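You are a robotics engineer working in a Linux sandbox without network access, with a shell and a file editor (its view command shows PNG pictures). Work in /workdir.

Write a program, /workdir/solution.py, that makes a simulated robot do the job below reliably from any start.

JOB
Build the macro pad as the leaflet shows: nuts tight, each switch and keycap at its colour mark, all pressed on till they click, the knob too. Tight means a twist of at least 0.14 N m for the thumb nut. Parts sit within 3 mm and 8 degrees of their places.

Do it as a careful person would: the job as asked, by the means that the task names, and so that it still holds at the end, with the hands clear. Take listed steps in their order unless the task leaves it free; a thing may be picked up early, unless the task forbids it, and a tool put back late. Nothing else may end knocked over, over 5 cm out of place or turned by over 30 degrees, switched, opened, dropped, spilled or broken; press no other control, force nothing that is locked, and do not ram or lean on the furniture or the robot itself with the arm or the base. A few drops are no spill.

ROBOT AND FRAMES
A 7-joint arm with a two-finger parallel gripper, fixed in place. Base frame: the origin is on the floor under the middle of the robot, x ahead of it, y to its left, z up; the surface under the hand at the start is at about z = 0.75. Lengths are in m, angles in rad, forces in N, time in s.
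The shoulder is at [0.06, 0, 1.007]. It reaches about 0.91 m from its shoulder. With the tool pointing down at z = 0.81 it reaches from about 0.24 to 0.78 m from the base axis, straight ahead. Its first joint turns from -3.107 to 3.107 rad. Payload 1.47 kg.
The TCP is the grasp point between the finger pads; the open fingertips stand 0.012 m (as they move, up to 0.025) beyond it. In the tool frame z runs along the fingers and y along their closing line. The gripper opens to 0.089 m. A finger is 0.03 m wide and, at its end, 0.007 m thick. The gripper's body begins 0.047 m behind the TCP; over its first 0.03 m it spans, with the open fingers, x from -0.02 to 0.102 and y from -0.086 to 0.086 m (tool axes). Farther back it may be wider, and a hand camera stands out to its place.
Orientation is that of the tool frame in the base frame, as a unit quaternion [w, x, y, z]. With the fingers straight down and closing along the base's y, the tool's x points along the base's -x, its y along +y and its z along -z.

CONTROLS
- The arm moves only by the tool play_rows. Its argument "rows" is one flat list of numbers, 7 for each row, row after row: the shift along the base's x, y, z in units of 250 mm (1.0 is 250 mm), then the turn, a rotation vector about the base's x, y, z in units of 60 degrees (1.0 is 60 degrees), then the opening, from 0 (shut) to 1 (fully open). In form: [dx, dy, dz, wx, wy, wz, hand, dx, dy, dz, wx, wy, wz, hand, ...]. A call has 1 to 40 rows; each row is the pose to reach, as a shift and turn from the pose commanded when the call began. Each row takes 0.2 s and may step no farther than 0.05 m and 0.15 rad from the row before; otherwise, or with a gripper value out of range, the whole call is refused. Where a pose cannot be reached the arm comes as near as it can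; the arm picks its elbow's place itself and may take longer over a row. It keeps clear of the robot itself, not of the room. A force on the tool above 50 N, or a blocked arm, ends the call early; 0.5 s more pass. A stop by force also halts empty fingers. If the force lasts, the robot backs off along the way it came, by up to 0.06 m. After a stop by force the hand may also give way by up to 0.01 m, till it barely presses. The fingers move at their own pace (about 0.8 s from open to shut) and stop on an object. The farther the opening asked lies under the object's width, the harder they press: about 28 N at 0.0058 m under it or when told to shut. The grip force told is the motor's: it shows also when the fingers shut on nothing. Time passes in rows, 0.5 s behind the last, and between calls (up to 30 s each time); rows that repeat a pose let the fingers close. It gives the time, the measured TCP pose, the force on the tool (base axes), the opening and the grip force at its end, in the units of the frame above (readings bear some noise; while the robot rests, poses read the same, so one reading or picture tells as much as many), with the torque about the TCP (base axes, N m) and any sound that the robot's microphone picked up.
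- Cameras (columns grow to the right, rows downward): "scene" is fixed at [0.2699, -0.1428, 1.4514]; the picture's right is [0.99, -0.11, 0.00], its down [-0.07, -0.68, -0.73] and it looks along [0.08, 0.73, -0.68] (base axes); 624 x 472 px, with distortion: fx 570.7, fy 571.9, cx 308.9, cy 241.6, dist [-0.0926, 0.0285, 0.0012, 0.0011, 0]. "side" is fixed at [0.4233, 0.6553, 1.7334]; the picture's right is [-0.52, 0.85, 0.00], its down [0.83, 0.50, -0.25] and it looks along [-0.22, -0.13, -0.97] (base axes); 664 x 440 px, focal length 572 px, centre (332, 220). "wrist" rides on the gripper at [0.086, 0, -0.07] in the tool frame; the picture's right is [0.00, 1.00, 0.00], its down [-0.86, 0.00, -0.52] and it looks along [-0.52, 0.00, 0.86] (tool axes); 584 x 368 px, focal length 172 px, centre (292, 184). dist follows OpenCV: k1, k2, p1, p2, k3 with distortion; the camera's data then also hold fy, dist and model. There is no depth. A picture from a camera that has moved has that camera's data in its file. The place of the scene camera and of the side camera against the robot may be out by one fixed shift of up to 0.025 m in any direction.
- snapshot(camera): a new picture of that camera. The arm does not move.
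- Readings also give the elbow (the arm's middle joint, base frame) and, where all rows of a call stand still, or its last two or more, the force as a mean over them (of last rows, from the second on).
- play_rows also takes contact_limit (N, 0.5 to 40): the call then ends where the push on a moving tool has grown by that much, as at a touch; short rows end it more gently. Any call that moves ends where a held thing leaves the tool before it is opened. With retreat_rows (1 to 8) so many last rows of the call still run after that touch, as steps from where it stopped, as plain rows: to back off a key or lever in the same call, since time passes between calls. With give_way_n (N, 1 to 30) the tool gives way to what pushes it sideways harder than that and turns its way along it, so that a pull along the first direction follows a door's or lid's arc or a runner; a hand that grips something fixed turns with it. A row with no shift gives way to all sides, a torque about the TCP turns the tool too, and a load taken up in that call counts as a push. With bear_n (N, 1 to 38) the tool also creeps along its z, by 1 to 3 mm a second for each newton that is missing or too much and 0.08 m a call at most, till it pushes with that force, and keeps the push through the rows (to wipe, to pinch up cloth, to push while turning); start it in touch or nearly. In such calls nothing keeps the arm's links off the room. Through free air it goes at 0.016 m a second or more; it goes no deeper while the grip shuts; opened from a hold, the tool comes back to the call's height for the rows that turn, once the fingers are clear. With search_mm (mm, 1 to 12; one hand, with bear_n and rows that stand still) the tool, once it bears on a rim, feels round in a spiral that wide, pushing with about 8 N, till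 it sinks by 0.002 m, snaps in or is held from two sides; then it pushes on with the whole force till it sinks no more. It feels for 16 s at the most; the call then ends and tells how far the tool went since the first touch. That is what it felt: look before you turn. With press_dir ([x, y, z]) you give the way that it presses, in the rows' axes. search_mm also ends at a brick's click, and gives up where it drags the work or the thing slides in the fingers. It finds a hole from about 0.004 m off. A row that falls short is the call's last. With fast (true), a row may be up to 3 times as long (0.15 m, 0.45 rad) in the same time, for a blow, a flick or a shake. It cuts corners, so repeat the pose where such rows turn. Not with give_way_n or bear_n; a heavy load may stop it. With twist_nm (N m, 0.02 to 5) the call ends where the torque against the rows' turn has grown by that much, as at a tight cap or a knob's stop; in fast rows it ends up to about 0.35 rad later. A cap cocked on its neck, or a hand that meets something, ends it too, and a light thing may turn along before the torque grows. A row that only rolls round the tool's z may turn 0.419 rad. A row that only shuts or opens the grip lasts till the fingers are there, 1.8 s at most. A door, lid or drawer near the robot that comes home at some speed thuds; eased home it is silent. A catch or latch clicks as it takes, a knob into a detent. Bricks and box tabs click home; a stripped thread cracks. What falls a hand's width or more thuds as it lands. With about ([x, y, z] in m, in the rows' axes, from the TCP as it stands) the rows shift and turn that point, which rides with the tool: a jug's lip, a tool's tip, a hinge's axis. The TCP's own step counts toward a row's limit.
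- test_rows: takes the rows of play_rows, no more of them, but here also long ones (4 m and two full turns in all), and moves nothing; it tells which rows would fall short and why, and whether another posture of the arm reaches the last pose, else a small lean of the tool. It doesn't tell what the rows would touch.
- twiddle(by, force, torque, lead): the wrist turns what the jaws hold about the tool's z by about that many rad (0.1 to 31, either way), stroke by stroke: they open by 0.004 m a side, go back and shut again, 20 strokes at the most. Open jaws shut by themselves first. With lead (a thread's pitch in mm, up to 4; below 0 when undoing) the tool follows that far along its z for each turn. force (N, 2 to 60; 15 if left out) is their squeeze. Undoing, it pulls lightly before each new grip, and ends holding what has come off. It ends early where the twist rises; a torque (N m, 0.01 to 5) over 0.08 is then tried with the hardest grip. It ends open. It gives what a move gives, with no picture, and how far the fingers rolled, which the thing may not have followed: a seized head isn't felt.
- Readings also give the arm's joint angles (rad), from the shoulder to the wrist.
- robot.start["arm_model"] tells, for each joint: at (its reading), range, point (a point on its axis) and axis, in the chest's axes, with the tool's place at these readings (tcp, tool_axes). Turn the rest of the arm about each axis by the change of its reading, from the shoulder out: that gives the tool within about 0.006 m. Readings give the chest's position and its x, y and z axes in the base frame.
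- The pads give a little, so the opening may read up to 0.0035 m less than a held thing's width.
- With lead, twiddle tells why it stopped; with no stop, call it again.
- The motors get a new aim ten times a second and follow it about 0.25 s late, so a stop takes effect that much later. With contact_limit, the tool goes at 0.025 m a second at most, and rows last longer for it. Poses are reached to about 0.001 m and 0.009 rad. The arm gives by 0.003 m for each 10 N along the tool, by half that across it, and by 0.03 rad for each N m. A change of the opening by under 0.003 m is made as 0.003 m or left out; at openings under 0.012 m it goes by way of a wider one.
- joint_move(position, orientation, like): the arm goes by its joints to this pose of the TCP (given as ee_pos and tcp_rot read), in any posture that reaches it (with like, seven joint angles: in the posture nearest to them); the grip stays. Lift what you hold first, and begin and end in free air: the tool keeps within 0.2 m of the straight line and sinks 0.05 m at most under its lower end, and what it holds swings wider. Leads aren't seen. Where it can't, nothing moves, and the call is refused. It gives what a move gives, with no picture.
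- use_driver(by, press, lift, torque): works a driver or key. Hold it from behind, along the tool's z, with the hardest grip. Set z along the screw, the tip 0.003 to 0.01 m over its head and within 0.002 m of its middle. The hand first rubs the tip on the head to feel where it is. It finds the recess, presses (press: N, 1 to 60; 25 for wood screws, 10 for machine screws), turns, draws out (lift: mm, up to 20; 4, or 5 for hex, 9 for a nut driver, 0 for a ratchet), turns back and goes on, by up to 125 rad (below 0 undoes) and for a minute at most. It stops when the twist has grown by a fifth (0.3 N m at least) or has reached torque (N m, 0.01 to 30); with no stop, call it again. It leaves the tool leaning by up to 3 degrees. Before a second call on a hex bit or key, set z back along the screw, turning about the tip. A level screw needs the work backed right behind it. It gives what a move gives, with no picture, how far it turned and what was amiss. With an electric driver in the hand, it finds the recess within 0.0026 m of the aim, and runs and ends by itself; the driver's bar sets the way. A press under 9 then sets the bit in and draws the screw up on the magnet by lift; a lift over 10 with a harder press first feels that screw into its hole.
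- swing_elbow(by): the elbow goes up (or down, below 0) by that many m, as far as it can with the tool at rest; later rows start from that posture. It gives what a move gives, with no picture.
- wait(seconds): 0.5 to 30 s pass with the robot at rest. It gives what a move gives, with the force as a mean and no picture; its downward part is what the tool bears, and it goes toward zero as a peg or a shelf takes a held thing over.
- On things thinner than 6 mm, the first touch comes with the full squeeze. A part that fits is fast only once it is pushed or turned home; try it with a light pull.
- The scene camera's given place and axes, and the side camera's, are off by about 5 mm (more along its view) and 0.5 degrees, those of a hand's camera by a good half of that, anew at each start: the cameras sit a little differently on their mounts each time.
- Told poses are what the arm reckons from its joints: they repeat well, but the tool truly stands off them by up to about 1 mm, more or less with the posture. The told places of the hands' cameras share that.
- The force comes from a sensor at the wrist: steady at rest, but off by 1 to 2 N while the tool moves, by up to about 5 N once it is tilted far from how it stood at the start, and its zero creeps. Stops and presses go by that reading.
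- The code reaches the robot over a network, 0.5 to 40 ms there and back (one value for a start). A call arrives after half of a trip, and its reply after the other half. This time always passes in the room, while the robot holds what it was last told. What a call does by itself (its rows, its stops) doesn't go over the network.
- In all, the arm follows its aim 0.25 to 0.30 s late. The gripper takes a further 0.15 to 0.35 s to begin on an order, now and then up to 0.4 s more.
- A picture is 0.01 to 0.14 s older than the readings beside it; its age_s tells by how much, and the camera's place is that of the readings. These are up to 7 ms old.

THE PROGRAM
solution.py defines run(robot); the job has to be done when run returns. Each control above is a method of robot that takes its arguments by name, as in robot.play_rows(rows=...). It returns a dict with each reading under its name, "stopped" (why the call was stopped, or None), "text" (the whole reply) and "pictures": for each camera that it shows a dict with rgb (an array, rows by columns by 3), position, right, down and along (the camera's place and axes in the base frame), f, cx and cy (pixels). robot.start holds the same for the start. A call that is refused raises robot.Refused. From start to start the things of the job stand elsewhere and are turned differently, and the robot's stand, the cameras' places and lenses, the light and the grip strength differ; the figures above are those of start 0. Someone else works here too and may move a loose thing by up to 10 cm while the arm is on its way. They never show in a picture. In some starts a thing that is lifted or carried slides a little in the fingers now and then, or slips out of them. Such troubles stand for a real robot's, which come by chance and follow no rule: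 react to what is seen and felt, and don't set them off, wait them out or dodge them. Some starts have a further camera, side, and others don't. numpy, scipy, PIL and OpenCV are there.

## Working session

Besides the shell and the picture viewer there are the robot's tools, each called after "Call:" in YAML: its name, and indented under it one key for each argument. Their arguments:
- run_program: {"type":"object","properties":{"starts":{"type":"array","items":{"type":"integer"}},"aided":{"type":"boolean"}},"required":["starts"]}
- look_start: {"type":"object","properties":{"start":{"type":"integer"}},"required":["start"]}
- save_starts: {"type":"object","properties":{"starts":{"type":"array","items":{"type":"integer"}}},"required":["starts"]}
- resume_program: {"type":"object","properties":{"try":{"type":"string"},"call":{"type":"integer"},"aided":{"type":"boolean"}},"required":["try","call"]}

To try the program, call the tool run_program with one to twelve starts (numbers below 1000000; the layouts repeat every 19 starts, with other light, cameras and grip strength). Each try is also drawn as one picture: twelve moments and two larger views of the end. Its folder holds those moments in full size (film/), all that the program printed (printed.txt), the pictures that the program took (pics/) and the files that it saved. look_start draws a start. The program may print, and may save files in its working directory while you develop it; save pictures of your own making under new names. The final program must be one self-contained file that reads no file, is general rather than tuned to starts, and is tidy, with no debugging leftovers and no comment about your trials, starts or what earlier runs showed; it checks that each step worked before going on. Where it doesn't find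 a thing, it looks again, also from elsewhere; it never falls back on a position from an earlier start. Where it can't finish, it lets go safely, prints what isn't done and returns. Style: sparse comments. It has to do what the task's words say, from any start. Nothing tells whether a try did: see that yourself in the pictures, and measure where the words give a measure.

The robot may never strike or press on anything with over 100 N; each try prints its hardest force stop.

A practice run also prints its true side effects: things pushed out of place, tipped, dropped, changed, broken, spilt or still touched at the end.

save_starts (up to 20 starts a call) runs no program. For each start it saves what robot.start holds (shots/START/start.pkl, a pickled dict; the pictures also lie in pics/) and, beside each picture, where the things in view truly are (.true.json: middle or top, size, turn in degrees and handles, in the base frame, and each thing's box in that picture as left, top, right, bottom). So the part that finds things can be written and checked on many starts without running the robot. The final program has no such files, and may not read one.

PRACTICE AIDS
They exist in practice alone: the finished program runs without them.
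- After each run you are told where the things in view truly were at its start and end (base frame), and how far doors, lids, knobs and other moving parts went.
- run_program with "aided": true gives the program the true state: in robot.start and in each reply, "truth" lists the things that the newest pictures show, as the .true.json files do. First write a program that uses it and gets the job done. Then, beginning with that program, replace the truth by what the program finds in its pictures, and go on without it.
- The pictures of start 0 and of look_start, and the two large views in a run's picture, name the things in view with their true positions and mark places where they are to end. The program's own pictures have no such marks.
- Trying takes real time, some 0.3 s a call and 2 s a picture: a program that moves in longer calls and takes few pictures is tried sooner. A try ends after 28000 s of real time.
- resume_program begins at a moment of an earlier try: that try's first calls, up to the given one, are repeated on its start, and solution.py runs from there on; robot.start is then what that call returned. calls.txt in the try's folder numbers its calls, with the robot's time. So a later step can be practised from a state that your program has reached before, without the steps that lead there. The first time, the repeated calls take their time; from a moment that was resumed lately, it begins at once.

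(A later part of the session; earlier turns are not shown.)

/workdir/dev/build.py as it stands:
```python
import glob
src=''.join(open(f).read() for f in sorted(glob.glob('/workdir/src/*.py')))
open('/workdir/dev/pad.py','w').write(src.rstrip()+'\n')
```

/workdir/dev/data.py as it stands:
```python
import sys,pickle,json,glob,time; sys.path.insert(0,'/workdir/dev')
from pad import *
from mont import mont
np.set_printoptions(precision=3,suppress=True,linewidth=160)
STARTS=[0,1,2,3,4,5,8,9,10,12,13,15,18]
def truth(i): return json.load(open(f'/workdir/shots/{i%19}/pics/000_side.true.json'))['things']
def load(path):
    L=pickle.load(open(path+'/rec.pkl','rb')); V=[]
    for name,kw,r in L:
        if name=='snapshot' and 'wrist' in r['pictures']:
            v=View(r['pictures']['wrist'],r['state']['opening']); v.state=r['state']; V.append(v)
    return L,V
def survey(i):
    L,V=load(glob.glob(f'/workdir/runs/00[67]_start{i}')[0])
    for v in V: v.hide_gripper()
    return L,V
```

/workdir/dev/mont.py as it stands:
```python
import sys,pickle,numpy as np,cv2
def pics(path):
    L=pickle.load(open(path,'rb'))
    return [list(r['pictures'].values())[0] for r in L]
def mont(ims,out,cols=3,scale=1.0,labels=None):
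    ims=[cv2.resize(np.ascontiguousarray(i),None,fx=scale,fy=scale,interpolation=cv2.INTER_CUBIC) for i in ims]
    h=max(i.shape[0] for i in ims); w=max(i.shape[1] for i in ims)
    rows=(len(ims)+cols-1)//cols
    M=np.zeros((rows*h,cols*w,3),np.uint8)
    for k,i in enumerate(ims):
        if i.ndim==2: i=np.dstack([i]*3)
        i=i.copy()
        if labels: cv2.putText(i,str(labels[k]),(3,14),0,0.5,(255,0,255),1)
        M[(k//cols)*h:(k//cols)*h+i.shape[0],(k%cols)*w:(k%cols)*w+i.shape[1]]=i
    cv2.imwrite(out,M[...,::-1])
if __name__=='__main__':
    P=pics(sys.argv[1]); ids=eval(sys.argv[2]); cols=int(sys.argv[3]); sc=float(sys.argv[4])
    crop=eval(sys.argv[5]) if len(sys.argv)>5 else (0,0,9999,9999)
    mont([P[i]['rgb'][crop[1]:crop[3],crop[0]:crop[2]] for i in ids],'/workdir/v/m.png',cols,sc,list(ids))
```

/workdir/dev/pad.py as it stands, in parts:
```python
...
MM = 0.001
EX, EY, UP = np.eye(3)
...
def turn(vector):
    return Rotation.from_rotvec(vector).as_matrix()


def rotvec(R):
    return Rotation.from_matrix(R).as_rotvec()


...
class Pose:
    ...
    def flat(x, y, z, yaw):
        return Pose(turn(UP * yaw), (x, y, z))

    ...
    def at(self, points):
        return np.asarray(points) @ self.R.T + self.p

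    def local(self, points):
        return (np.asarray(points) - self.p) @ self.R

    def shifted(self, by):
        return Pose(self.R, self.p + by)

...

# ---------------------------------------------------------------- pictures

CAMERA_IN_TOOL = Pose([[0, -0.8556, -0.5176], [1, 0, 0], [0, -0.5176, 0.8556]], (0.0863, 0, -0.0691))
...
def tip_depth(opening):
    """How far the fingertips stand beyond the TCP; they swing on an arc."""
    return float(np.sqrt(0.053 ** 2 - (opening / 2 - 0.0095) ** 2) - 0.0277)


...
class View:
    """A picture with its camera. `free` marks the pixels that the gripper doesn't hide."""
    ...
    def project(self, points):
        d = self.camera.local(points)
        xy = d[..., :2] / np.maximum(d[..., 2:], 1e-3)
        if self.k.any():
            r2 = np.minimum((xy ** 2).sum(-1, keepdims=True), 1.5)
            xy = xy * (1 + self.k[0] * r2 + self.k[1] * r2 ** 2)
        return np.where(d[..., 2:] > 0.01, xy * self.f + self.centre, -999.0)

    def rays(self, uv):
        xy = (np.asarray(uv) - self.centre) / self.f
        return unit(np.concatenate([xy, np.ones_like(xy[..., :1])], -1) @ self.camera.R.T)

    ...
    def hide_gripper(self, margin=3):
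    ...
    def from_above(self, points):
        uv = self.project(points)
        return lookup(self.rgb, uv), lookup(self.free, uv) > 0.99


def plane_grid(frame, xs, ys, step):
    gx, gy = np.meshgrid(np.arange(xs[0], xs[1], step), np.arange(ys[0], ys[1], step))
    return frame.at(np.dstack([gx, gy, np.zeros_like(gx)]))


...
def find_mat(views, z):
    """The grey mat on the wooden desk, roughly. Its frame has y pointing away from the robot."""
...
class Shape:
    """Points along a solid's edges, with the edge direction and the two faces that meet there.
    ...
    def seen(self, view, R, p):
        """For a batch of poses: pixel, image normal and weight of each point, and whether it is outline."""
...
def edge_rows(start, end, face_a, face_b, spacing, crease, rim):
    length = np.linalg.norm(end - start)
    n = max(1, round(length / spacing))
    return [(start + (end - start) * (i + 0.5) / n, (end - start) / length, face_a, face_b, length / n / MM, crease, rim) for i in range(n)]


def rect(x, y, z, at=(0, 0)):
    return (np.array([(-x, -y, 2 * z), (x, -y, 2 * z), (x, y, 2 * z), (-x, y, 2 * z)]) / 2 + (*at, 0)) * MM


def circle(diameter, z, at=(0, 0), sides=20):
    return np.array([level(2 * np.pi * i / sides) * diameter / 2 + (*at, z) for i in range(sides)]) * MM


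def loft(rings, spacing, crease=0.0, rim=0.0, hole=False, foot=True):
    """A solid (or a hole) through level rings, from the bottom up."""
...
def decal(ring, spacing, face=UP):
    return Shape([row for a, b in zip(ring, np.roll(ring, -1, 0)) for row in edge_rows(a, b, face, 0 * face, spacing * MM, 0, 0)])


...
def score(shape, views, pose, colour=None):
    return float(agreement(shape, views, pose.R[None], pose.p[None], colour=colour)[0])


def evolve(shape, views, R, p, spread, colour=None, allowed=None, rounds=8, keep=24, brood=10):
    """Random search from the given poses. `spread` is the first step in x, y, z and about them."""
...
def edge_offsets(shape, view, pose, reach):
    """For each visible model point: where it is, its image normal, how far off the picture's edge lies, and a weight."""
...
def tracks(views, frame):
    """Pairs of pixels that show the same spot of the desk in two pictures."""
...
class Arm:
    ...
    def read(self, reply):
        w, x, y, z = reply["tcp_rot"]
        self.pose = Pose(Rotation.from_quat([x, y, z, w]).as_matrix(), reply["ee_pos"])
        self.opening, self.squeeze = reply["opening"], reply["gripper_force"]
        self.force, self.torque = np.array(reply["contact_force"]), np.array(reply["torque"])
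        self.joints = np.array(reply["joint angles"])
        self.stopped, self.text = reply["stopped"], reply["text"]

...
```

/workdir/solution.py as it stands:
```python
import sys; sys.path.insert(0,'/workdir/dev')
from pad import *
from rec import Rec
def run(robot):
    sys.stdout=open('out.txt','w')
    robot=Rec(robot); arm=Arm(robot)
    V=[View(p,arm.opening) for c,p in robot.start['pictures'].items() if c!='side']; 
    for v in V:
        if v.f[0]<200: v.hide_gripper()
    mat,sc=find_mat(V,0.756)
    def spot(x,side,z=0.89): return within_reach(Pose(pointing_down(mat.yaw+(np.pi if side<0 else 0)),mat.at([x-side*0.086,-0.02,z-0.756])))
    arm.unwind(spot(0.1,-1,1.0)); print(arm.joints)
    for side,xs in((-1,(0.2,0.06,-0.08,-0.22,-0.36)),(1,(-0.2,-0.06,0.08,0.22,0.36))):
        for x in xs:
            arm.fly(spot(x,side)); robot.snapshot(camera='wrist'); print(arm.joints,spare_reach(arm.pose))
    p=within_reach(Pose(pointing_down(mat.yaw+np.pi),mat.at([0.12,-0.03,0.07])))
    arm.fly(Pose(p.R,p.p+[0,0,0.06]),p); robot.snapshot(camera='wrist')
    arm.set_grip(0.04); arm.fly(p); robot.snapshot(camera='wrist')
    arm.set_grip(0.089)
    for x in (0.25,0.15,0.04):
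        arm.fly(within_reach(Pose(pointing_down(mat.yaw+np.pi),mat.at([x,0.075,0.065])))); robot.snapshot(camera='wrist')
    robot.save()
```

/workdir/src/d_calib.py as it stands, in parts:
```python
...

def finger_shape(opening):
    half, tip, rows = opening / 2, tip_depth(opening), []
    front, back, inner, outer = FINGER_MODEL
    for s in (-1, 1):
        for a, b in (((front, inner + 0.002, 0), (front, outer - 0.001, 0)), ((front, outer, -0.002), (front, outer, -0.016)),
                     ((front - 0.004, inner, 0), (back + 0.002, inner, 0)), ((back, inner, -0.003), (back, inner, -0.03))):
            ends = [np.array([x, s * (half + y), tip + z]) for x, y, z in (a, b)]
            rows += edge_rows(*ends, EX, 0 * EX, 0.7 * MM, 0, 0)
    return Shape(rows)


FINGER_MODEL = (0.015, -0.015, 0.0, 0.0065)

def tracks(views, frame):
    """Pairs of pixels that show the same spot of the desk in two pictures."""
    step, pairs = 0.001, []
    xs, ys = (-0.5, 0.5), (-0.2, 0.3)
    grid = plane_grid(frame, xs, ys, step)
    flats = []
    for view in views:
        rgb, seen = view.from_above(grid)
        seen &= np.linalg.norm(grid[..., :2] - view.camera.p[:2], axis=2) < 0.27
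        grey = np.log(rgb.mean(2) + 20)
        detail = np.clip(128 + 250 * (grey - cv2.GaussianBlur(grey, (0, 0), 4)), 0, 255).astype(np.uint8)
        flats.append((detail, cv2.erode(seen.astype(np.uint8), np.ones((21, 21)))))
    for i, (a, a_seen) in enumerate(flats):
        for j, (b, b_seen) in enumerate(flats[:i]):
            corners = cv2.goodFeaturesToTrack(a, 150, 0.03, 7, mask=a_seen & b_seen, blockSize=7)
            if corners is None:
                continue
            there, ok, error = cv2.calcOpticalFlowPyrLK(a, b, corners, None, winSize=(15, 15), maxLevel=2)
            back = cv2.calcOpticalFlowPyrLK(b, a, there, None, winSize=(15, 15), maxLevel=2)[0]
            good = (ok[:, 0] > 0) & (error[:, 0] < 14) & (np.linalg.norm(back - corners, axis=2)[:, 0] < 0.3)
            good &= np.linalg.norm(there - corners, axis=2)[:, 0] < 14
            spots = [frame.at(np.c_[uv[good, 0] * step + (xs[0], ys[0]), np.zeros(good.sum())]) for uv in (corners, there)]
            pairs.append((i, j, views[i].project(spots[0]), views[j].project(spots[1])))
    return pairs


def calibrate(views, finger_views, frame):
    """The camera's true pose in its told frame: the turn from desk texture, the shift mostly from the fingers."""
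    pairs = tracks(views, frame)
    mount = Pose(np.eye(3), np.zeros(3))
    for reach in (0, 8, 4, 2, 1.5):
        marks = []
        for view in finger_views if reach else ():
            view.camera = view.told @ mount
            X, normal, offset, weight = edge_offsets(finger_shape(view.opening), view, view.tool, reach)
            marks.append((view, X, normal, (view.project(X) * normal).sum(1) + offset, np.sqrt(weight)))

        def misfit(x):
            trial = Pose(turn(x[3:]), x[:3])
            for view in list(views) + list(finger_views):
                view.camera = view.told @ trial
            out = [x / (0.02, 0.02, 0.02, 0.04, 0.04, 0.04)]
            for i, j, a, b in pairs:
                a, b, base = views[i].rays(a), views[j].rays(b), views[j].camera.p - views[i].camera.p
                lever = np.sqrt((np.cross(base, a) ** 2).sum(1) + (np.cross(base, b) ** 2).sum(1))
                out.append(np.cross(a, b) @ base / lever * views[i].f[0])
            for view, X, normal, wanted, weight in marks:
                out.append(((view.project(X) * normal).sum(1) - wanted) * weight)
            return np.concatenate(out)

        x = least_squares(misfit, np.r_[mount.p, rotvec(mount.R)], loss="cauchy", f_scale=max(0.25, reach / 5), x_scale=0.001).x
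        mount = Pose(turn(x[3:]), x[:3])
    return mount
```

View /workdir/v/m.png

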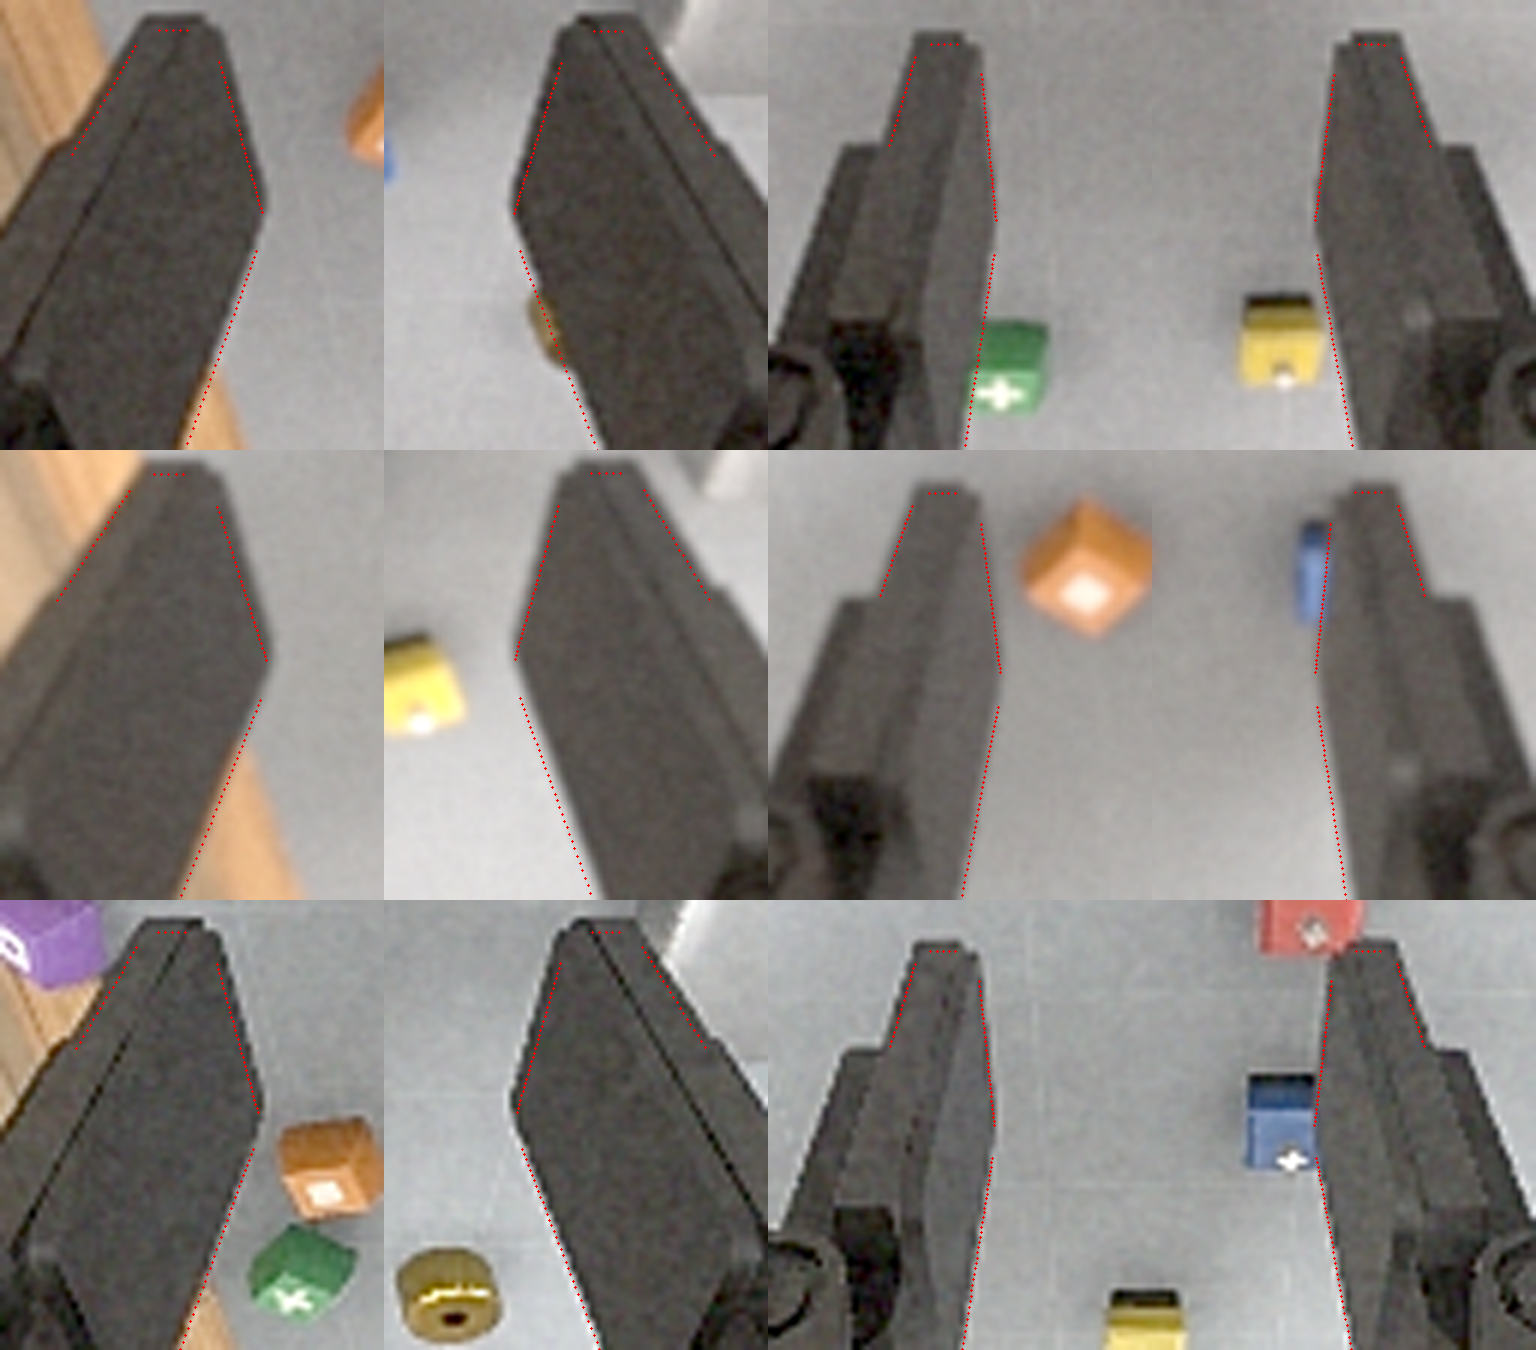

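```bash
cd /workdir/dev; cat > t_fing.py <<'E'
from data import *
import pad
ref=pickle.load(open('ref.pkl','rb'))
def edges(op,q):
    front,outer,inner,dz,back,back2,dop=q
    half,tip=op/2,tip_depth(op); out=[]
    for s in(-1,1):
        for a,b in(((front,0.003,0),(front,outer-0.001,0)),((front,outer,-0.002),(front,outer,-0.014)),((0.011,inner,dz),(-0.011,inner,dz)),((back,inner,-0.004),(back2,inner,-0.028))):
            out.append([np.array([x,s*(half+y),tip+z]) for x,y,z in(a,b)])
    return out
q=np.array([0.016,0.0065,0,-0.0003,-0.0145,-0.0145,0])
D={}
for i in STARTS:
    L,V=survey(i); mat=Pose(*ref[i][:2]); F=[View(r['pictures']['wrist'],r['state']['opening']) for n,k,r in L if n=='snapshot'][10:12]
    D[i]=(V[:10],F,tracks(V[:10],mat.shifted(-0.003*UP)))
X=np.array([np.r_[CAMERA_IN_TOOL.R@ref[i][3]*[1,1,0],rotvec(ref[i][2])] for i in STARTS])
mount=lambda x:Pose(turn(x[3:]),CAMERA_IN_TOOL.R.T@x[:3])
from scipy.sparse import lil_matrix
for reach in(5,2.5,1.5):
    M={}
    for k,i in enumerate(STARTS):
        M[i]=[]
        for v in D[i][1]:
            v.camera=v.told@mount(X[k])
            for e,(a,b) in enumerate(edges(v.opening,q)):
                sh=Shape(edge_rows(a,b,EX,0*EX,0.0007,0,0)); P,n,off,w=edge_offsets(sh,v,v.tool,reach)
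                t=(v.tool.local(P)-a)@(b-a)/((b-a)@(b-a))
                M[i].append((v,e,t,n,(v.project(P)*n).sum(1)+off,np.sqrt(w)))
    def one(i,x,q,detail=False):
        V,F,pairs=D[i]; m=mount(x)
        for v in V+F: v.camera=v.told@m
        o=[x/np.array([.02,.02,.03,.04,.04,.04])]
        for a,b,p,r in pairs:
            p,r,base=V[a].rays(p),V[b].rays(r),V[b].camera.p-V[a].camera.p
            o.append(np.cross(p,r)@base/np.sqrt((np.cross(base,p)**2).sum(1)+(np.cross(base,r)**2).sum(1))*172)
        n0=len(o)
        for v,e,t,n,want,w in M[i]:
            a,b=edges(v.opening,q)[e]
            o.append(((v.project(v.tool.at(a+t[:,None]*(b-a)))*n).sum(1)-want)*w*0.5)
        return np.array([np.median(e)*2 for e in o[n0:]]) if detail else np.concatenate(o)
    def mis(z):
        return np.concatenate([one(i,z[7+6*k:13+6*k],z[:7]) for k,i in enumerate(STARTS)]+[z[6:7]])
    z=np.r_[q,X.ravel()]; ns=[len(one(i,X[k],q)) for k,i in enumerate(STARTS)]
    S=lil_matrix((sum(ns)+1,len(z))); S[:,:7]=1; c=0
    for k,n in enumerate(ns): S[c:c+n,7+6*k:13+6*k]=1; c+=n
    z=least_squares(mis,z,loss='cauchy',f_scale=0.25,x_scale=0.001,jac_sparsity=S,max_nfev=25,tr_options=dict(atol=1e-10,btol=1e-10)).x
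    q=z[:7]; X=z[7:].reshape(-1,6); print(q*1000)
np.set_printoptions(precision=2)
for k,i in enumerate(STARTS): print(i,X[k,:3]*1000,np.degrees(X[k,3:]),(CAMERA_IN_TOOL.R@ref[i][3])[:2]*1000,one(i,X[k],q,True))
print(X.mean(0)*1000,X.std(0)*1000)
E
time python3 t_fing.py
```

```text
[ 15.713   7.043   0.179   0.904 -14.309 -14.399   0.   ]
[ 15.755   7.043   0.174   1.001 -14.319 -14.37    0.   ]
[ 15.771   7.034   0.175   1.028 -14.322 -14.371   0.   ]
0 [-1.88  2.13  3.66] [0.05 0.28 0.04] [-1.93  2.33] [ 0.11 -0.14 -0.07  0.06  0.01  0.16 -0.03 -0.19 -0.23 -0.08  0.03  0.08  0.24  0.17 -0.2  -0.15]
1 [-0.92  2.75  4.02] [-0.11 -0.44  0.22] [-0.62  2.8 ] [ 0.18  0.28 -0.03 -0.02  0.03 -0.09 -0.05  0.15 -0.05 -0.01 -0.04 -0.07  0.18 -0.08 -0.03  0.04]
2 [ 3.71  0.05 -4.17] [0.44 0.1  0.01] [1.47 0.14] [-0.    0.17  0.    0.03 -0.04 -0.11 -0.03 -0.09 -0.16 -0.14 -0.13 -0.16  0.2   0.23  0.01  0.2 ]
3 [ 1.13 -0.99  0.88] [-0.13 -0.01  0.19] [ 2.76 -1.14] [ 0.23 -0.09 -0.02  0.14 -0.05  0.15 -0.01 -0.13 -0.04 -0.17  0.06  0.05  0.07  0.26 -0.08 -0.1 ]
4 [-1.69 -1.4   4.03] [ 0.33  0.3  -0.04] [-1.73 -1.34] [ 0.16 -0.17 -0.06  0.11 -0.    0.11  0.01 -0.12 -0.21 -0.07  0.01  0.15  0.18  0.18 -0.13 -0.15]
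5 [0.41 0.68 2.99] [ 0.21 -0.06  0.22] [0.61 0.51] [ 0.08 -0.02  0.    0.23 -0.08  0.1  -0.06 -0.15 -0.24 -0.32 -0.02  0.01  0.18  0.34  0.09  0.03]
8 [ 1.44 -0.56  4.23] [-0.17  0.15 -0.28] [ 1.65 -0.54] [ 0.11  0.33  0.05 -0.18 -0.15 -0.23  0.01  0.04 -0.22  0.15  0.02 -0.12  0.04  0.01  0.05  0.13]
9 [-0.04 -1.34 -1.79] [-0.26 -0.04  0.03] [-0.23 -1.38] [ 0.04  0.29 -0.   -0.17 -0.   -0.13 -0.02  0.09 -0.26  0.01 -0.05 -0.09  0.08 -0.01  0.07  0.13]
10 [-1.36 -1.3  -0.52] [0.   0.09 0.09] [-1.07 -1.51] [ 0.06  0.21  0.   -0.08 -0.07 -0.16  0.01  0.12 -0.31  0.13  0.02 -0.04  0.26 -0.03  0.05  0.07]
12 [-0.08 -2.03  2.38] [ 0.08  0.32 -0.13] [ 0.05 -2.05] [-0.01  0.09 -0.03 -0.05 -0.23 -0.02  0.04  0.   -0.18  0.08  0.09 -0.02  0.12  0.09 -0.09 -0.05]
13 [ 2.07 -0.87 -3.6 ] [-0.18 -0.47  0.17] [ 2.55 -0.76] [ 0.03  0.07 -0.07  0.11 -0.12 -0.03 -0.05 -0.09  0.05 -0.1   0.04  0.02  0.13  0.08 -0.09 -0.03]
15 [ 0.64 -1.1   2.86] [ 0.39 -0.26 -0.31] [-0.52 -1.1 ] [ 0.04  0.11 -0.04 -0.06  0.01 -0.08 -0.01  0.05 -0.08  0.    0.05  0.06  0.23  0.02 -0.02  0.01]
18 [-1.04  0.67 -1.41] [ 0.14 -0.05  0.11] [-1.1   0.76] [ 0.13  0.16 -0.09 -0.06  0.12 -0.05 -0.05  0.07 -0.18  0.02 -0.01 -0.11  0.07  0.12 -0.06  0.01]
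[ 0.18 -0.26  1.04  1.08 -0.12  0.42] [1.56 1.39 2.89 3.88 4.34 2.97]
real	0m52.237s
user	0m52.368s
sys	0m1.265s
```

```bash
cd /workdir; python3 - <<'E'
import re
s=open('src/d_calib.py').read()
a=s.index('def finger_shape'); b=s.index('def tracks')
s=s[:a]+'''def finger_shape(opening):
    half, tip, rows = opening / 2, tip_depth(opening), []
    lines = (((15.8, 3, 0), (15.8, 6, 0)), ((15.8, 7, -2), (15.8, 7, -14)), ((11, 0.2, 1), (-11, 0.2, 1)), ((-14.3, 0.2, -4), (-14.4, 0.2, -28)))
    for s in (-1, 1):
        for line in lines:
            ends = [np.array([x * MM, s * (half + y * MM), tip + z * MM]) for x, y, z in line]
            rows += edge_rows(*ends, EX, 0 * EX, 0.7 * MM, 0, 0)
    return Shape(rows)


'''+s[b:]
s=s.replace("for reach in (0, 8, 4, 2, 1.5):","for reach in (0, 10, 6, 3, 2, 1.5):")
s=s.replace("out = [x / (0.02, 0.02, 0.02, 0.04, 0.04, 0.04)]","out = [x / (0.02, 0.02, 0.02, 0.04, 0.04, 0.04) * (1 if reach else (50, 50, 50, 1, 1, 1))]")
s=s.replace("- wanted) * weight)","- wanted) * weight / 2)")
open('src/d_calib.py','w').write(s)
E
python3 dev/build.py; cd dev; cat > t_cal.py <<'E'
from data import *
out={}
for i in STARTS:
    L,V=survey(i); mat,sc=find_mat(V[:10:2],0.756)
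    F=[View(r['pictures']['wrist'],r['state']['opening']) for n,k,r in L if n=='snapshot'][10:12]
    fr=mat.shifted(-0.003*UP)
    t=time.time(); m=calibrate(V[:10],F,fr)
    print(i,CAMERA_IN_TOOL.R@m.p*1000,np.degrees(rotvec(m.R)),round(time.time()-t,1))
    out[i]=(mat.R,mat.p,m.R,m.p)
pickle.dump(out,open('/workdir/dev/cal.pkl','wb'))
E
python3 t_cal.py
python3 - <<'E'
import pickle
L=pickle.load(open('/workdir/runs/005_start12/log.pkl','rb'))
print(len(L),L[0].keys())
for r in L:
    p=r['pictures']['wrist']; print([round(x,3) for x in p['position']],[round(x,2) for x in p['along']])
E
cat ../runs/005_start12/solution.py 2>/dev/null | head -40; ls ../runs/005_start12
```

```text
0 [-1.85   2.129  3.633] [0.043 0.283 0.042] 1.7
1 [-0.893  2.732  3.988] [-0.116 -0.434  0.213] 1.6
2 [ 3.731  0.056 -4.226] [0.451 0.102 0.008] 1.5
3 [ 1.141 -1.019  0.813] [-0.114 -0.005  0.182] 1.4
4 [-1.67  -1.403  3.99 ] [ 0.333  0.299 -0.047] 1.6
5 [0.411 0.673 2.9  ] [ 0.241 -0.064  0.215] 1.5
8 [ 1.461 -0.561  4.19 ] [-0.171  0.152 -0.283] 1.6
9 [ 0.012 -1.336 -1.804] [-0.281 -0.04   0.028] 1.5
10 [-1.326 -1.305 -0.557] [-0.004  0.093  0.093] 1.4
12 [-0.054 -2.029  2.347] [ 0.075  0.32  -0.128] 1.2
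13 [ 2.05  -0.857 -3.671] [-0.154 -0.472  0.18 ] 1.5
15 [ 0.704 -1.134  2.866] [ 0.358 -0.251 -0.328] 1.4
18 [-0.988  0.669 -1.421] [ 0.117 -0.049  0.111] 1.4
28 dict_keys(['stopped', 'text', 'taken', 'pictures', 'state'])
[np.float64(0.323), np.float64(0.358), np.float64(0.865)] [np.float64(0.36), np.float64(-0.37), np.float64(-0.86)]
[np.float64(0.302), np.float64(0.379), np.float64(0.81)] [np.float64(0.63), np.float64(-0.63), np.float64(-0.46)]
[np.float64(0.277), np.float64(0.404), np.float64(0.81)] [np.float64(0.63), np.float64(-0.63), np.float64(-0.46)]
[np.float64(0.273), np.float64(0.366), np.float64(0.81)] [np.float64(0.88), np.float64(-0.15), np.float64(-0.46)]
[np.float64(0.371), np.float64(0.376), np.float64(0.864)] [np.float64(0.37), np.float64(-0.36), np.float64(-0.86)]
[np.float64(0.35), np.float64(0.397), np.float64(0.811)] [np.float64(0.63), np.float64(-0.63), np.float64(-0.46)]
[np.float64(0.326), np.float64(0.422), np.float64(0.811)] [np.float64(0.63), np.float64(-0.63), np.float64(-0.46)]
[np.float64(0.323), np.float64(0.385), np.float64(0.811)] [np.float64(0.87), np.float64(-0.16), np.float64(-0.46)]
[np.float64(0.583), np.float64(0.299), np.float64(0.864)] [np.float64(0.37), np.float64(-0.36), np.float64(-0.86)]
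[np.float64(0.561), np.float64(0.321), np.float64(0.81)] [np.float64(0.63), np.float64(-0.63), np.float64(-0.46)]
[np.float64(0.537), np.float64(0.346), np.float64(0.811)] [np.float64(0.63), np.float64(-0.63), np.float64(-0.46)]
[np.float64(0.533), np.float64(0.308), np.float64(0.811)] [np.float64(0.87), np.float64(-0.16), np.float64(-0.46)]
[np.float64(0.59), np.float64(0.195), np.float64(0.864)] [np.float64(0.36), np.float64(-0.37), np.float64(-0.86)]
[np.float64(0.569), np.float64(0.216), np.float64(0.811)] [np.float64(0.63), np.float64(-0.63), np.float64(-0.46)]
[np.float64(0.544), np.float64(0.241), np.float64(0.811)] [np.float64(0.63), np.float64(-0.63), np.float64(-0.46)]
[np.float64(0.541), np.float64(0.204), np.float64(0.811)] [np.float64(0.87), np.float64(-0.16), np.float64(-0.46)]
[np.float64(0.385), np.float64(0.534), np.float64(0.878)] [np.float64(0.36), np.float64(-0.37), np.float64(-0.86)]
[np.float64(0.364), np.float64(0.556), np.float64(0.825)] [np.float64(0.63), np.float64(-0.63), np.float64(-0.46)]
[np.float64(0.34), np.float64(0.58), np.float64(0.826)] [np.float64(0.63), np.float64(-0.63), np.float64(-0.46)]
[np.float64(0.335), np.float64(0.543), np.float64(0.825)] [np.float64(0.87), np.float64(-0.16), np.float64(-0.46)]
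[np.float64(0.526), np.float64(0.392), np.float64(0.877)] [np.float64(0.37), np.float64(-0.36), np.float64(-0.86)]
[np.float64(0.506), np.float64(0.414), np.float64(0.825)] [np.float64(0.63), np.float64(-0.63), np.float64(-0.46)]
[np.float64(0.48), np.float64(0.439), np.float64(0.825)] [np.float64(0.63), np.float64(-0.63), np.float64(-0.46)]
[np.float64(0.477), np.float64(0.401), np.float64(0.825)] [np.float64(0.88), np.float64(-0.15), np.float64(-0.46)]
[np.float64(0.32), np.float64(0.564), np.float64(0.877)] [np.float64(0.36), np.float64(-0.37), np.float64(-0.86)]
[np.float64(0.299), np.float64(0.584), np.float64(0.822)] [np.float64(0.63), np.float64(-0.63), np.float64(-0.46)]
[np.float64(0.274), np.float64(0.61), np.float64(0.823)] [np.float64(0.63), np.float64(-0.63), np.float64(-0.46)]
[np.float64(0.27), np.float64(0.573), np.float64(0.823)] [np.float64(0.87), np.float64(-0.16), np.float64(-0.46)]
import sys; sys.path.insert(0,'/workdir/dev')
from arm0 import *
def run(robot):
    sys.stdout=open('out.txt','w')
    a=Arm(robot)
    u=np.array([.7071,-.7071,0]); v=np.array([.7071,.7071,0])
    c=np.array([0.215,0.569,0])
    def at(x,y,z): return c+u*x+v*y+[0,0,z]
    a.go(at(0.25,-0.02,0.95),down(np.radians(135)))
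    T=[(0.226,-0.074,0),(0.248,-0.026,0),(0.451,0.069,0),(0.53,0.0,0),(0.145,0.095,0.014),(0.345,0.095,0.014),(0.078,0.07,0.012)]
    for x,y,dz in T:
        for yaw,pit,d,z in [(135,0,0.0,0.795),(135,-0.55,0.03,0.797),(135,-0.55,0.065,0.797),(170,-0.55,0.05,0.797)]:
            R=down(np.radians(yaw),pit)
            fwd=np.array([np.cos(np.radians(yaw)),np.sin(np.radians(yaw)),0])
            off=R@[0.086,0,-0.07]; off[2]=0
            p=at(x,y,z+dz)+fwd*d-off
            a.go(np.r_[a.p[:2],0.84]); a.go(np.r_[p[:2],0.84],R); a.go(p,R); robot.wait(seconds=0.7); a.last=robot.wait(seconds=0.5); a.snap()
    a.go(np.r_[a.p[:2],0.86]); a.go(at(0.25,0,0.86),down(np.radians(135)))
    for k in range(3):
        for d in (0.0002,0.0002,0.0002,0.0004,0.0004,-0.0002,-0.0002,-0.0004,-0.0004,-0.001):
            e=np.zeros(3); e[k]=d; p0=np.array(a.last['ee_pos']); a.quiet=True; a.go(a.p+e); print(k,d*1000,np.round((a.last['ee_pos']-p0)*1000,1),np.round((a.last['ee_pos']-a.p)*1000,1))
    a.save()
calls.txt
film
film.png
log.pkl
out.txt
pics
printed.txt
solution.py
```

```bash
cd /workdir/dev; cat >> data.py <<'E'
CAL=pickle.load(open('/workdir/dev/cal.pkl','rb'))
def gain_of(V,mat):
    g=plane_grid(mat,(-0.05,0.3),(-0.1,0.04),0.004)
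    px=np.concatenate([(lambda r,s:r[s])(*v.from_above(g)) for v in V]); return 100/np.median(px,0)
def ready(i):
    L,V=survey(i); mat=Pose(*CAL[i][:2]); m=Pose(*CAL[i][2:])
    for v in V: v.camera=v.told@m
    g=gain_of(V[:10],mat)
    for v in V:
        v.rgb=(v.raw*g).astype(np.float32); v.free[2:-2,2:-2]=1; v.hide_gripper()
    return mat,V,m,g
def closeups():
    mat,_,m,g=ready(12); V=[]
    for r in pickle.load(open('/workdir/runs/005_start12/log.pkl','rb')):
        v=View(r['pictures']['wrist'],0.0889); v.camera=v.told@m; v.rgb=(v.raw*g).astype(np.float32); v.hide_gripper(); V.append(v)
    return V
def crop(v,c,half=35,S=5,shapes=(),gamma=1.0):
    u=v.project(np.array(c)); x0,y0=(u-half).round().astype(int)
    big=np.pad(v.rgb,((300,300),(300,300),(0,0)))
    if not(-300<x0<584+300-2*half and -300<y0<368+300-2*half): return np.zeros((2*half*S,2*half*S,3),np.uint8)
    im=cv2.resize(np.clip(255*(big[y0+300:y0+300+2*half,x0+300:x0+300+2*half]*1.2/255)**gamma,0,255).astype(np.uint8),None,fx=S,fy=S,interpolation=cv2.INTER_CUBIC)
    for sh,pose in shapes:
        uv,n,w,o=(a[0] for a in sh.seen(v,pose.R[None],pose.p[None]))
        for p,k in zip(uv[w>0],o[w>0]): cv2.circle(im,tuple(int(t) for t in ((p-[x0,y0]+0.5)*S).round()),1,(0,255,255) if k else (255,0,255),-1)
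    return im
E
cat > t3.py <<'E'
from data import *
V=closeups()
C=[(0.322,0.357,0.761),(0.372,0.375,0.764),(0.583,0.299,0.761),(0.590,0.195,0.760),(0.385,0.534,0.775),(0.526,0.392,0.775),(0.32,0.564,0.775)]
mont([crop(V[4*k+j],C[k],38,3) for j in range(4) for k in range(7)],'/workdir/v/m.png',7)
E
python3 t3.py
```

```text
(no output)
```

View /workdir/v/m.png

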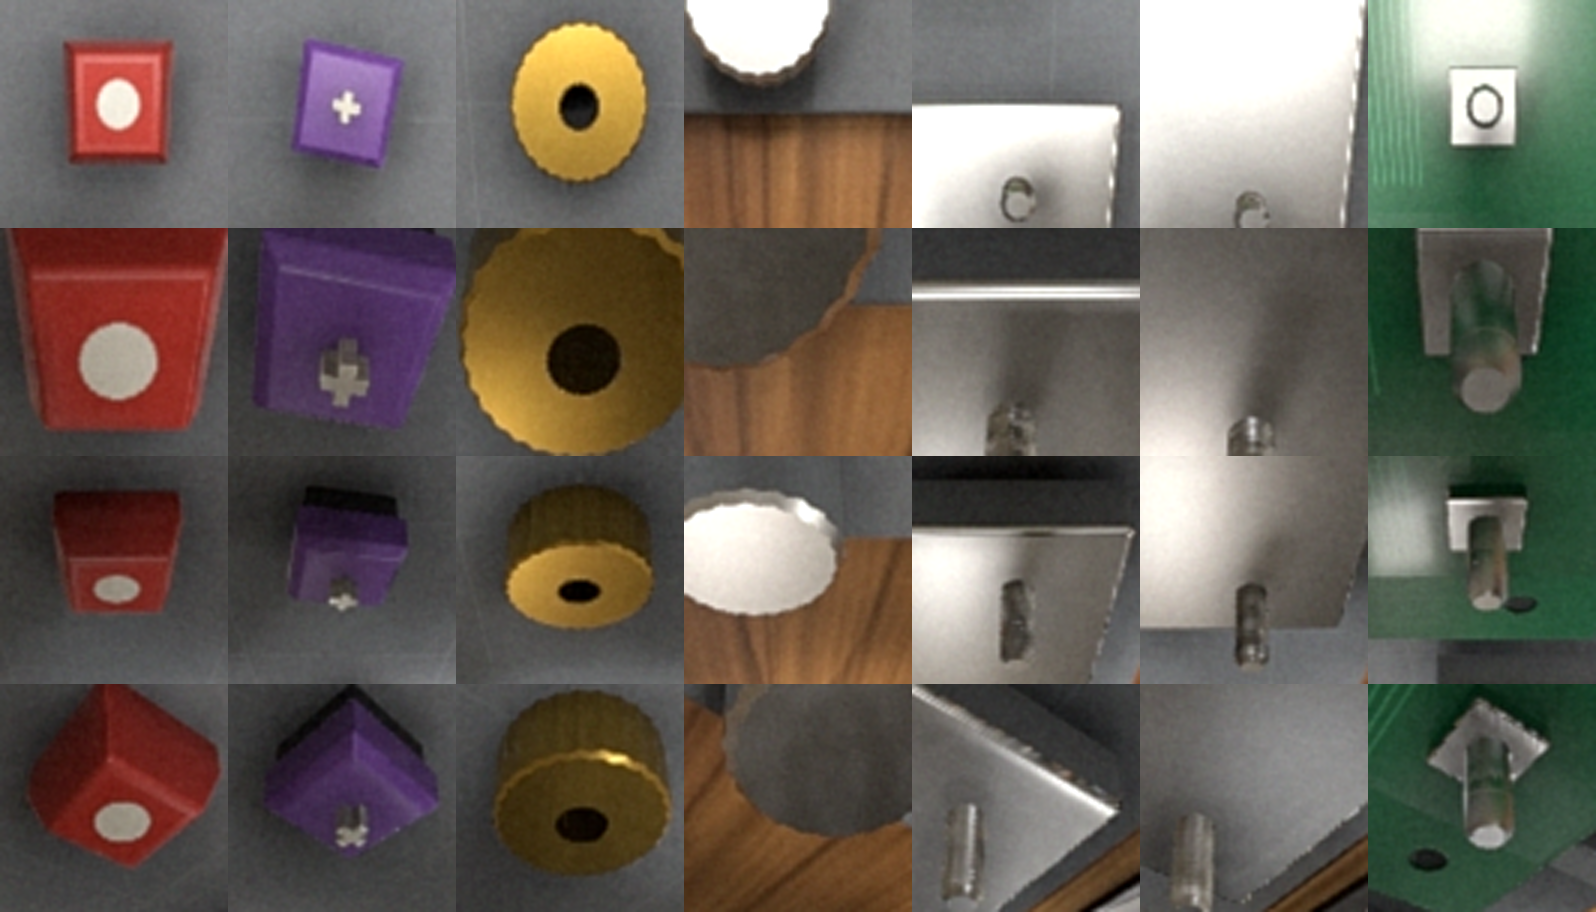

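```bash
cd /workdir/dev; cat > dimfit.py <<'E'
from data import *
def dimfit(make,q,V,pose,free=(1,1,1,1,1,1),reaches=(4,3,2,2,1.5,1.5,1.5),prior=1.0):
    q=np.array(q,float); free=np.array(free,float)
    for reach in reaches:
        sh=make(*q); shs=[make(*(q+1e-2*np.eye(len(q))[k])) for k in range(len(q))]
        J=[];Y=[];W=[]
        for v in V:
            X,n,off,w=edge_offsets(sh,v,pose,reach)
            if not len(X): continue
            loc=pose.local(X); idx=np.linalg.norm(loc[:,None]-sh.points[None],axis=2).argmin(1)
            flows=[np.broadcast_to(a*MM*f,X.shape) for a,f in zip(np.eye(3),free[:3])]+[np.cross(a,X-pose.p)*0.1*f for a,f in zip(np.eye(3),free[3:])]
            flows+=[((s.points[idx]-sh.points[idx]).astype(float)/1e-2@pose.R.T if len(s.points)==len(sh.points) else 0*X) for s in shs]
            h=v.project(X); J.append(np.array([((v.project(X+1e-2*f)-h)*n).sum(1)/1e-2 for f in flows]).T); Y.append(off); W.append(w)
        J,y,w=map(np.concatenate,(J,Y,W)); st=np.zeros(J.shape[1])
        for width in(reach,reach/2,reach/3):
            r=w/(1+((y-J@st)/width)**2)**2; st=np.linalg.solve((J.T*r)@J+prior*np.eye(len(st)),(J.T*r)@y)
        pose=Pose(turn(st[3:6]*0.1*free[3:])@pose.R,pose.p+st[:3]*MM*free[:3]); q+=st[6:]
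    return q,pose
def cross(l,w,t,z):
    a,b,c=l/2,w/2,t/2
    return np.array([(x,y,z) for x,y in((a,-c),(a,c),(c,c),(c,b),(-c,b),(-c,c),(-a,c),(-a,-c),(-c,-c),(-c,-b),(c,-b),(c,-c))])*MM
if __name__=='__main__':
    V=closeups(); ims=[]
    def run(name,make,q,k,p,yaw,free=(1,1,1,0,0,1),c=5,vs=None):
        vs=vs or V[4*k:4*k+4]; pose=Pose.flat(*p,np.radians(yaw))
        R=np.repeat(pose.R[None],1,0); pose=evolve(make(*q),vs,R,pose.p[None],np.array([.003,.003,.001,0,0,.05]),rounds=10)[0]
        q,pose=dimfit(make,q,vs,pose,free); print(name,q,pose.p*1000,np.degrees(pose.yaw),score(make(*q),vs,pose))
        for v in vs: ims.append(crop(v,pose.at([0,0,c*MM]),48,4,[(make(*q),pose)]))
    run('cap',lambda a,b,h,d:loft([rect(a,a,0),rect(b,b,h)],1,0.4,1)+decal(circle(d,h),1),(18,14,11,7),0,(0.322,0.357,0.756),-45)
    run('switch',lambda a,h0,b,h1,c,h2,l,w,h3:loft([rect(a,a,0),rect(a,a,h0)],1,0.0)+loft([rect(b,b,h0),rect(b,b,h1),rect(c,c,h2)],1,0.4,1)+decal(cross(l,l,w,h3),1),(14,5,16,9,13,12,4.4,1.4,16),1,(0.372,0.375,0.756),125,c=8)
    run('nut',lambda d,h,e:loft([circle(d,0),circle(d,h)],1,0.7,1)+decal(circle(e,h),1),(22,11,6.6),2,(0.583,0.299,0.756),0,(1,1,1,0,0,0))
    mont(ims,'/workdir/v/m.png',4)
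E
python3 dimfit.py
```

```text
cap [17.558 13.865 10.442  6.753] [321.688 357.805 754.508] -45.09923487334378 0.7345430444031145
switch [13.492  4.623 15.424  9.602 12.621 11.461  4.057  1.356 14.741] [371.411 375.944 755.653] 124.96727213199132 0.4681966170642053
nut [21.438 10.494  6.307] [583.078 300.516 754.642] 2.9326715420705285 0.7662385455636326
```

View /workdir/v/m.png

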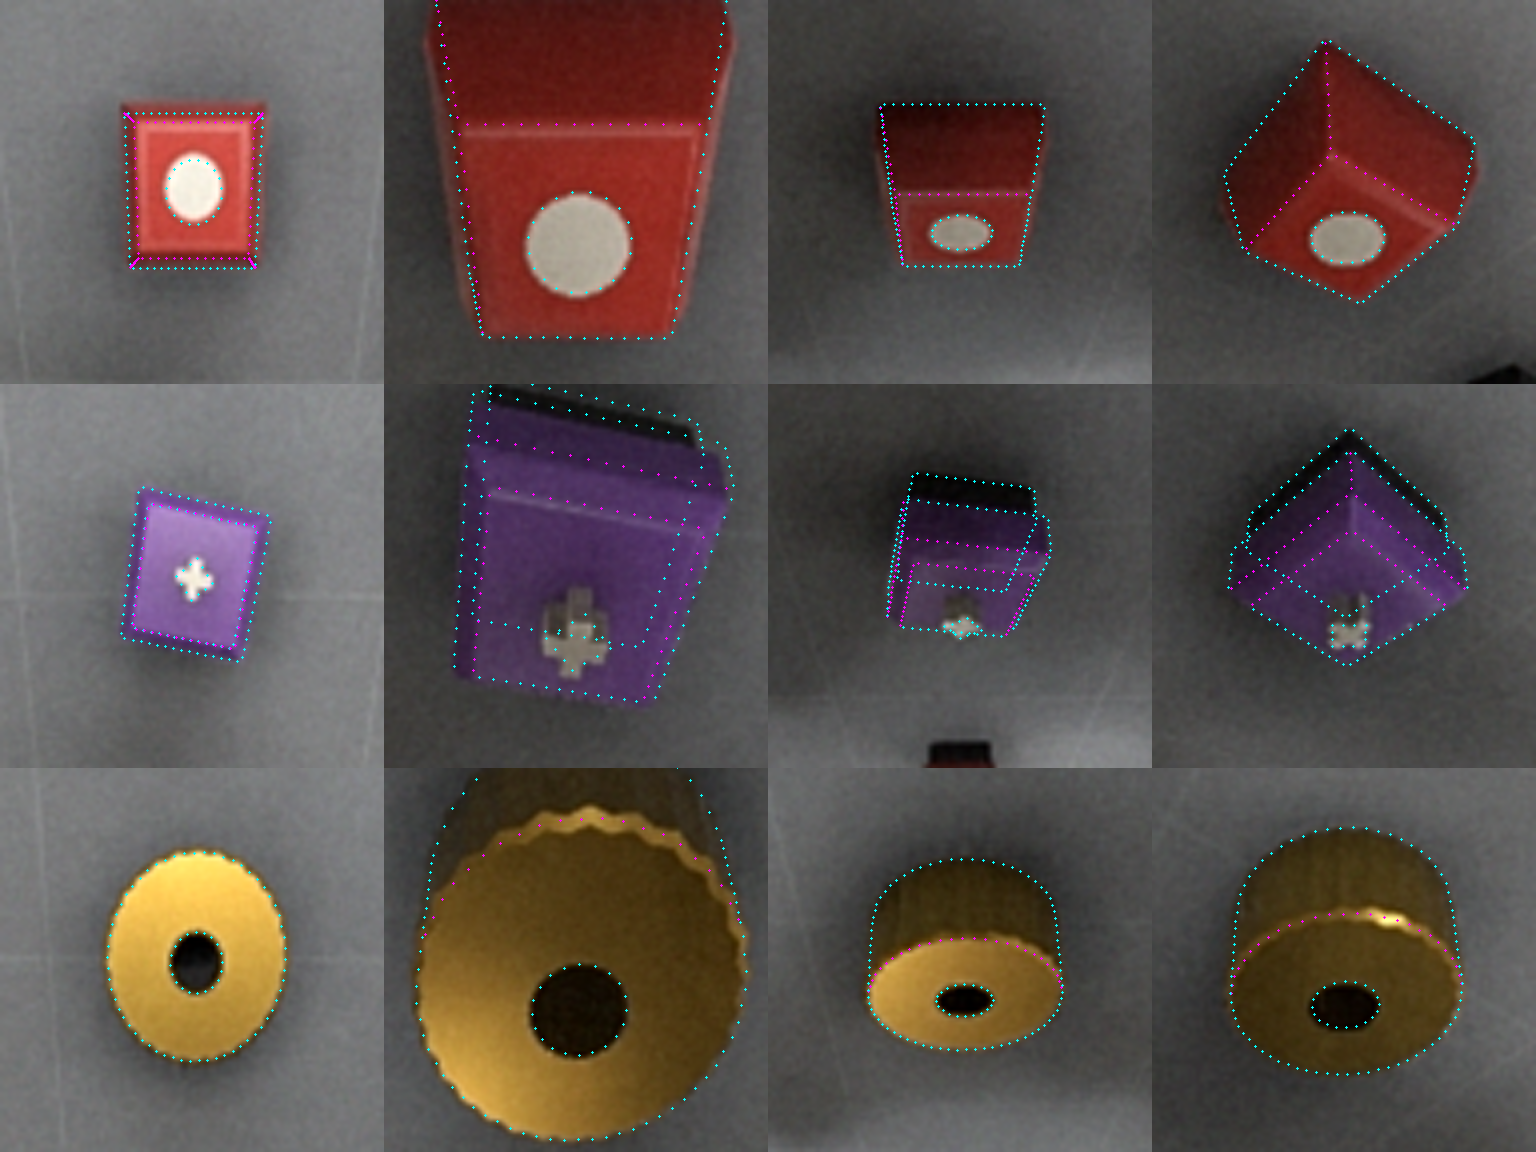

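```bash
cd /workdir; python3 - <<'E'
s=open('src/d_calib.py').read()
s=s.replace("(((15.8, 3, 0), (15.8, 6, 0)), ((15.8, 7, -2), (15.8, 7, -14)), ((11, 0.2, 1), (-11, 0.2, 1)), ((-14.3, 0.2, -4), (-14.4, 0.2, -28)))","(((15.8, 3, -1), (15.8, 6, -1)), ((15.8, 7, -3), (15.8, 7, -15)), ((11, 0.2, 0), (-11, 0.2, 0)), ((-14.3, 0.2, -5), (-14.4, 0.2, -29)))")
open('src/d_calib.py','w').write(s)
E
python3 dev/build.py; cd dev; python3 t_cal.py >/dev/null; cat > t4.py <<'E'
from dimfit import *
V=closeups(); ims=[]
def run(name,make,q,k,p,yaw,free=(1,1,1,0,0,1),c=5,vs=None,spread=(.003,.003,.001,0,0,.05),half=48,S=4):
    vs=vs or V[4*k:4*k+4]; pose=Pose.flat(*p,np.radians(yaw))
    pose=evolve(make(*q),vs,pose.R[None],pose.p[None],np.array(spread),rounds=10,brood=30)[0]
    q,pose=dimfit(make,q,vs,pose,free); print(name,q,pose.p*1000,np.degrees([pose.yaw,pose.tilt]),score(make(*q),vs,pose))
    for v in vs: ims.append(crop(v,pose.at([0,0,c*MM]),half,S,[(make(*q),pose)]))
run('cap',lambda a,h0,b,h,d:loft([rect(a,a,0),rect(a,a,h0),rect(b,b,h)],1,0.4,1)+decal(circle(d,h),1),(18,4,14,11,7),0,(0.322,0.357,0.756),-45)
run('knob',lambda d,h:loft([circle(d,0),circle(d,h)],1,0.7,1),(20,16),3,(0.584,0.208,0.756),0,(1,1,1,1,1,0),c=8,spread=(.004,.004,.002,.2,.2,0),half=64,S=3)
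stud=lambda d,h0,e,h:loft([circle(d,0,sides=12),circle(d,h0,sides=12),circle(e,h,sides=12)],0.6,0.3,1)
run('stud',stud,(6,14,4,16),4,(0.379,0.527,0.766),0,(1,1,1,0,0,0),c=8)
run('shaft',lambda d,h0,e,h,a,b,g:loft([circle(d,b,sides=12),circle(d,h0,sides=12),circle(e,h,sides=12)],0.6,0.3,1)+decal(rect(a,a,b),1),(6,16,4.5,19,12,5,0),6,(0.32,0.564,0.764),-45,(1,1,0,0,0,0),c=8,spread=(.002,.002,0,0,0,0))
mont(ims,'/workdir/v/m.png',4)
E
python3 t4.py
```

```text
cap [17.505  4.263 13.344 10.899  6.785] [321.28  357.963 755.026] [-44.972   0.   ] 0.7585293828995971
knob [20.323 15.2  ] [574.707 201.251 756.584] [-0.235  0.635] 0.5605383050774362
stud [ 6.127 14.233  3.968 14.887] [385.718 532.145 769.499] [-2.915  0.   ] 0.1570933453240687
shaft [ 5.791 15.066  4.549 17.561 11.842  3.614  0.   ] [319.847 564.627 764.   ] [-45.   0.] 0.5578102754352531
```

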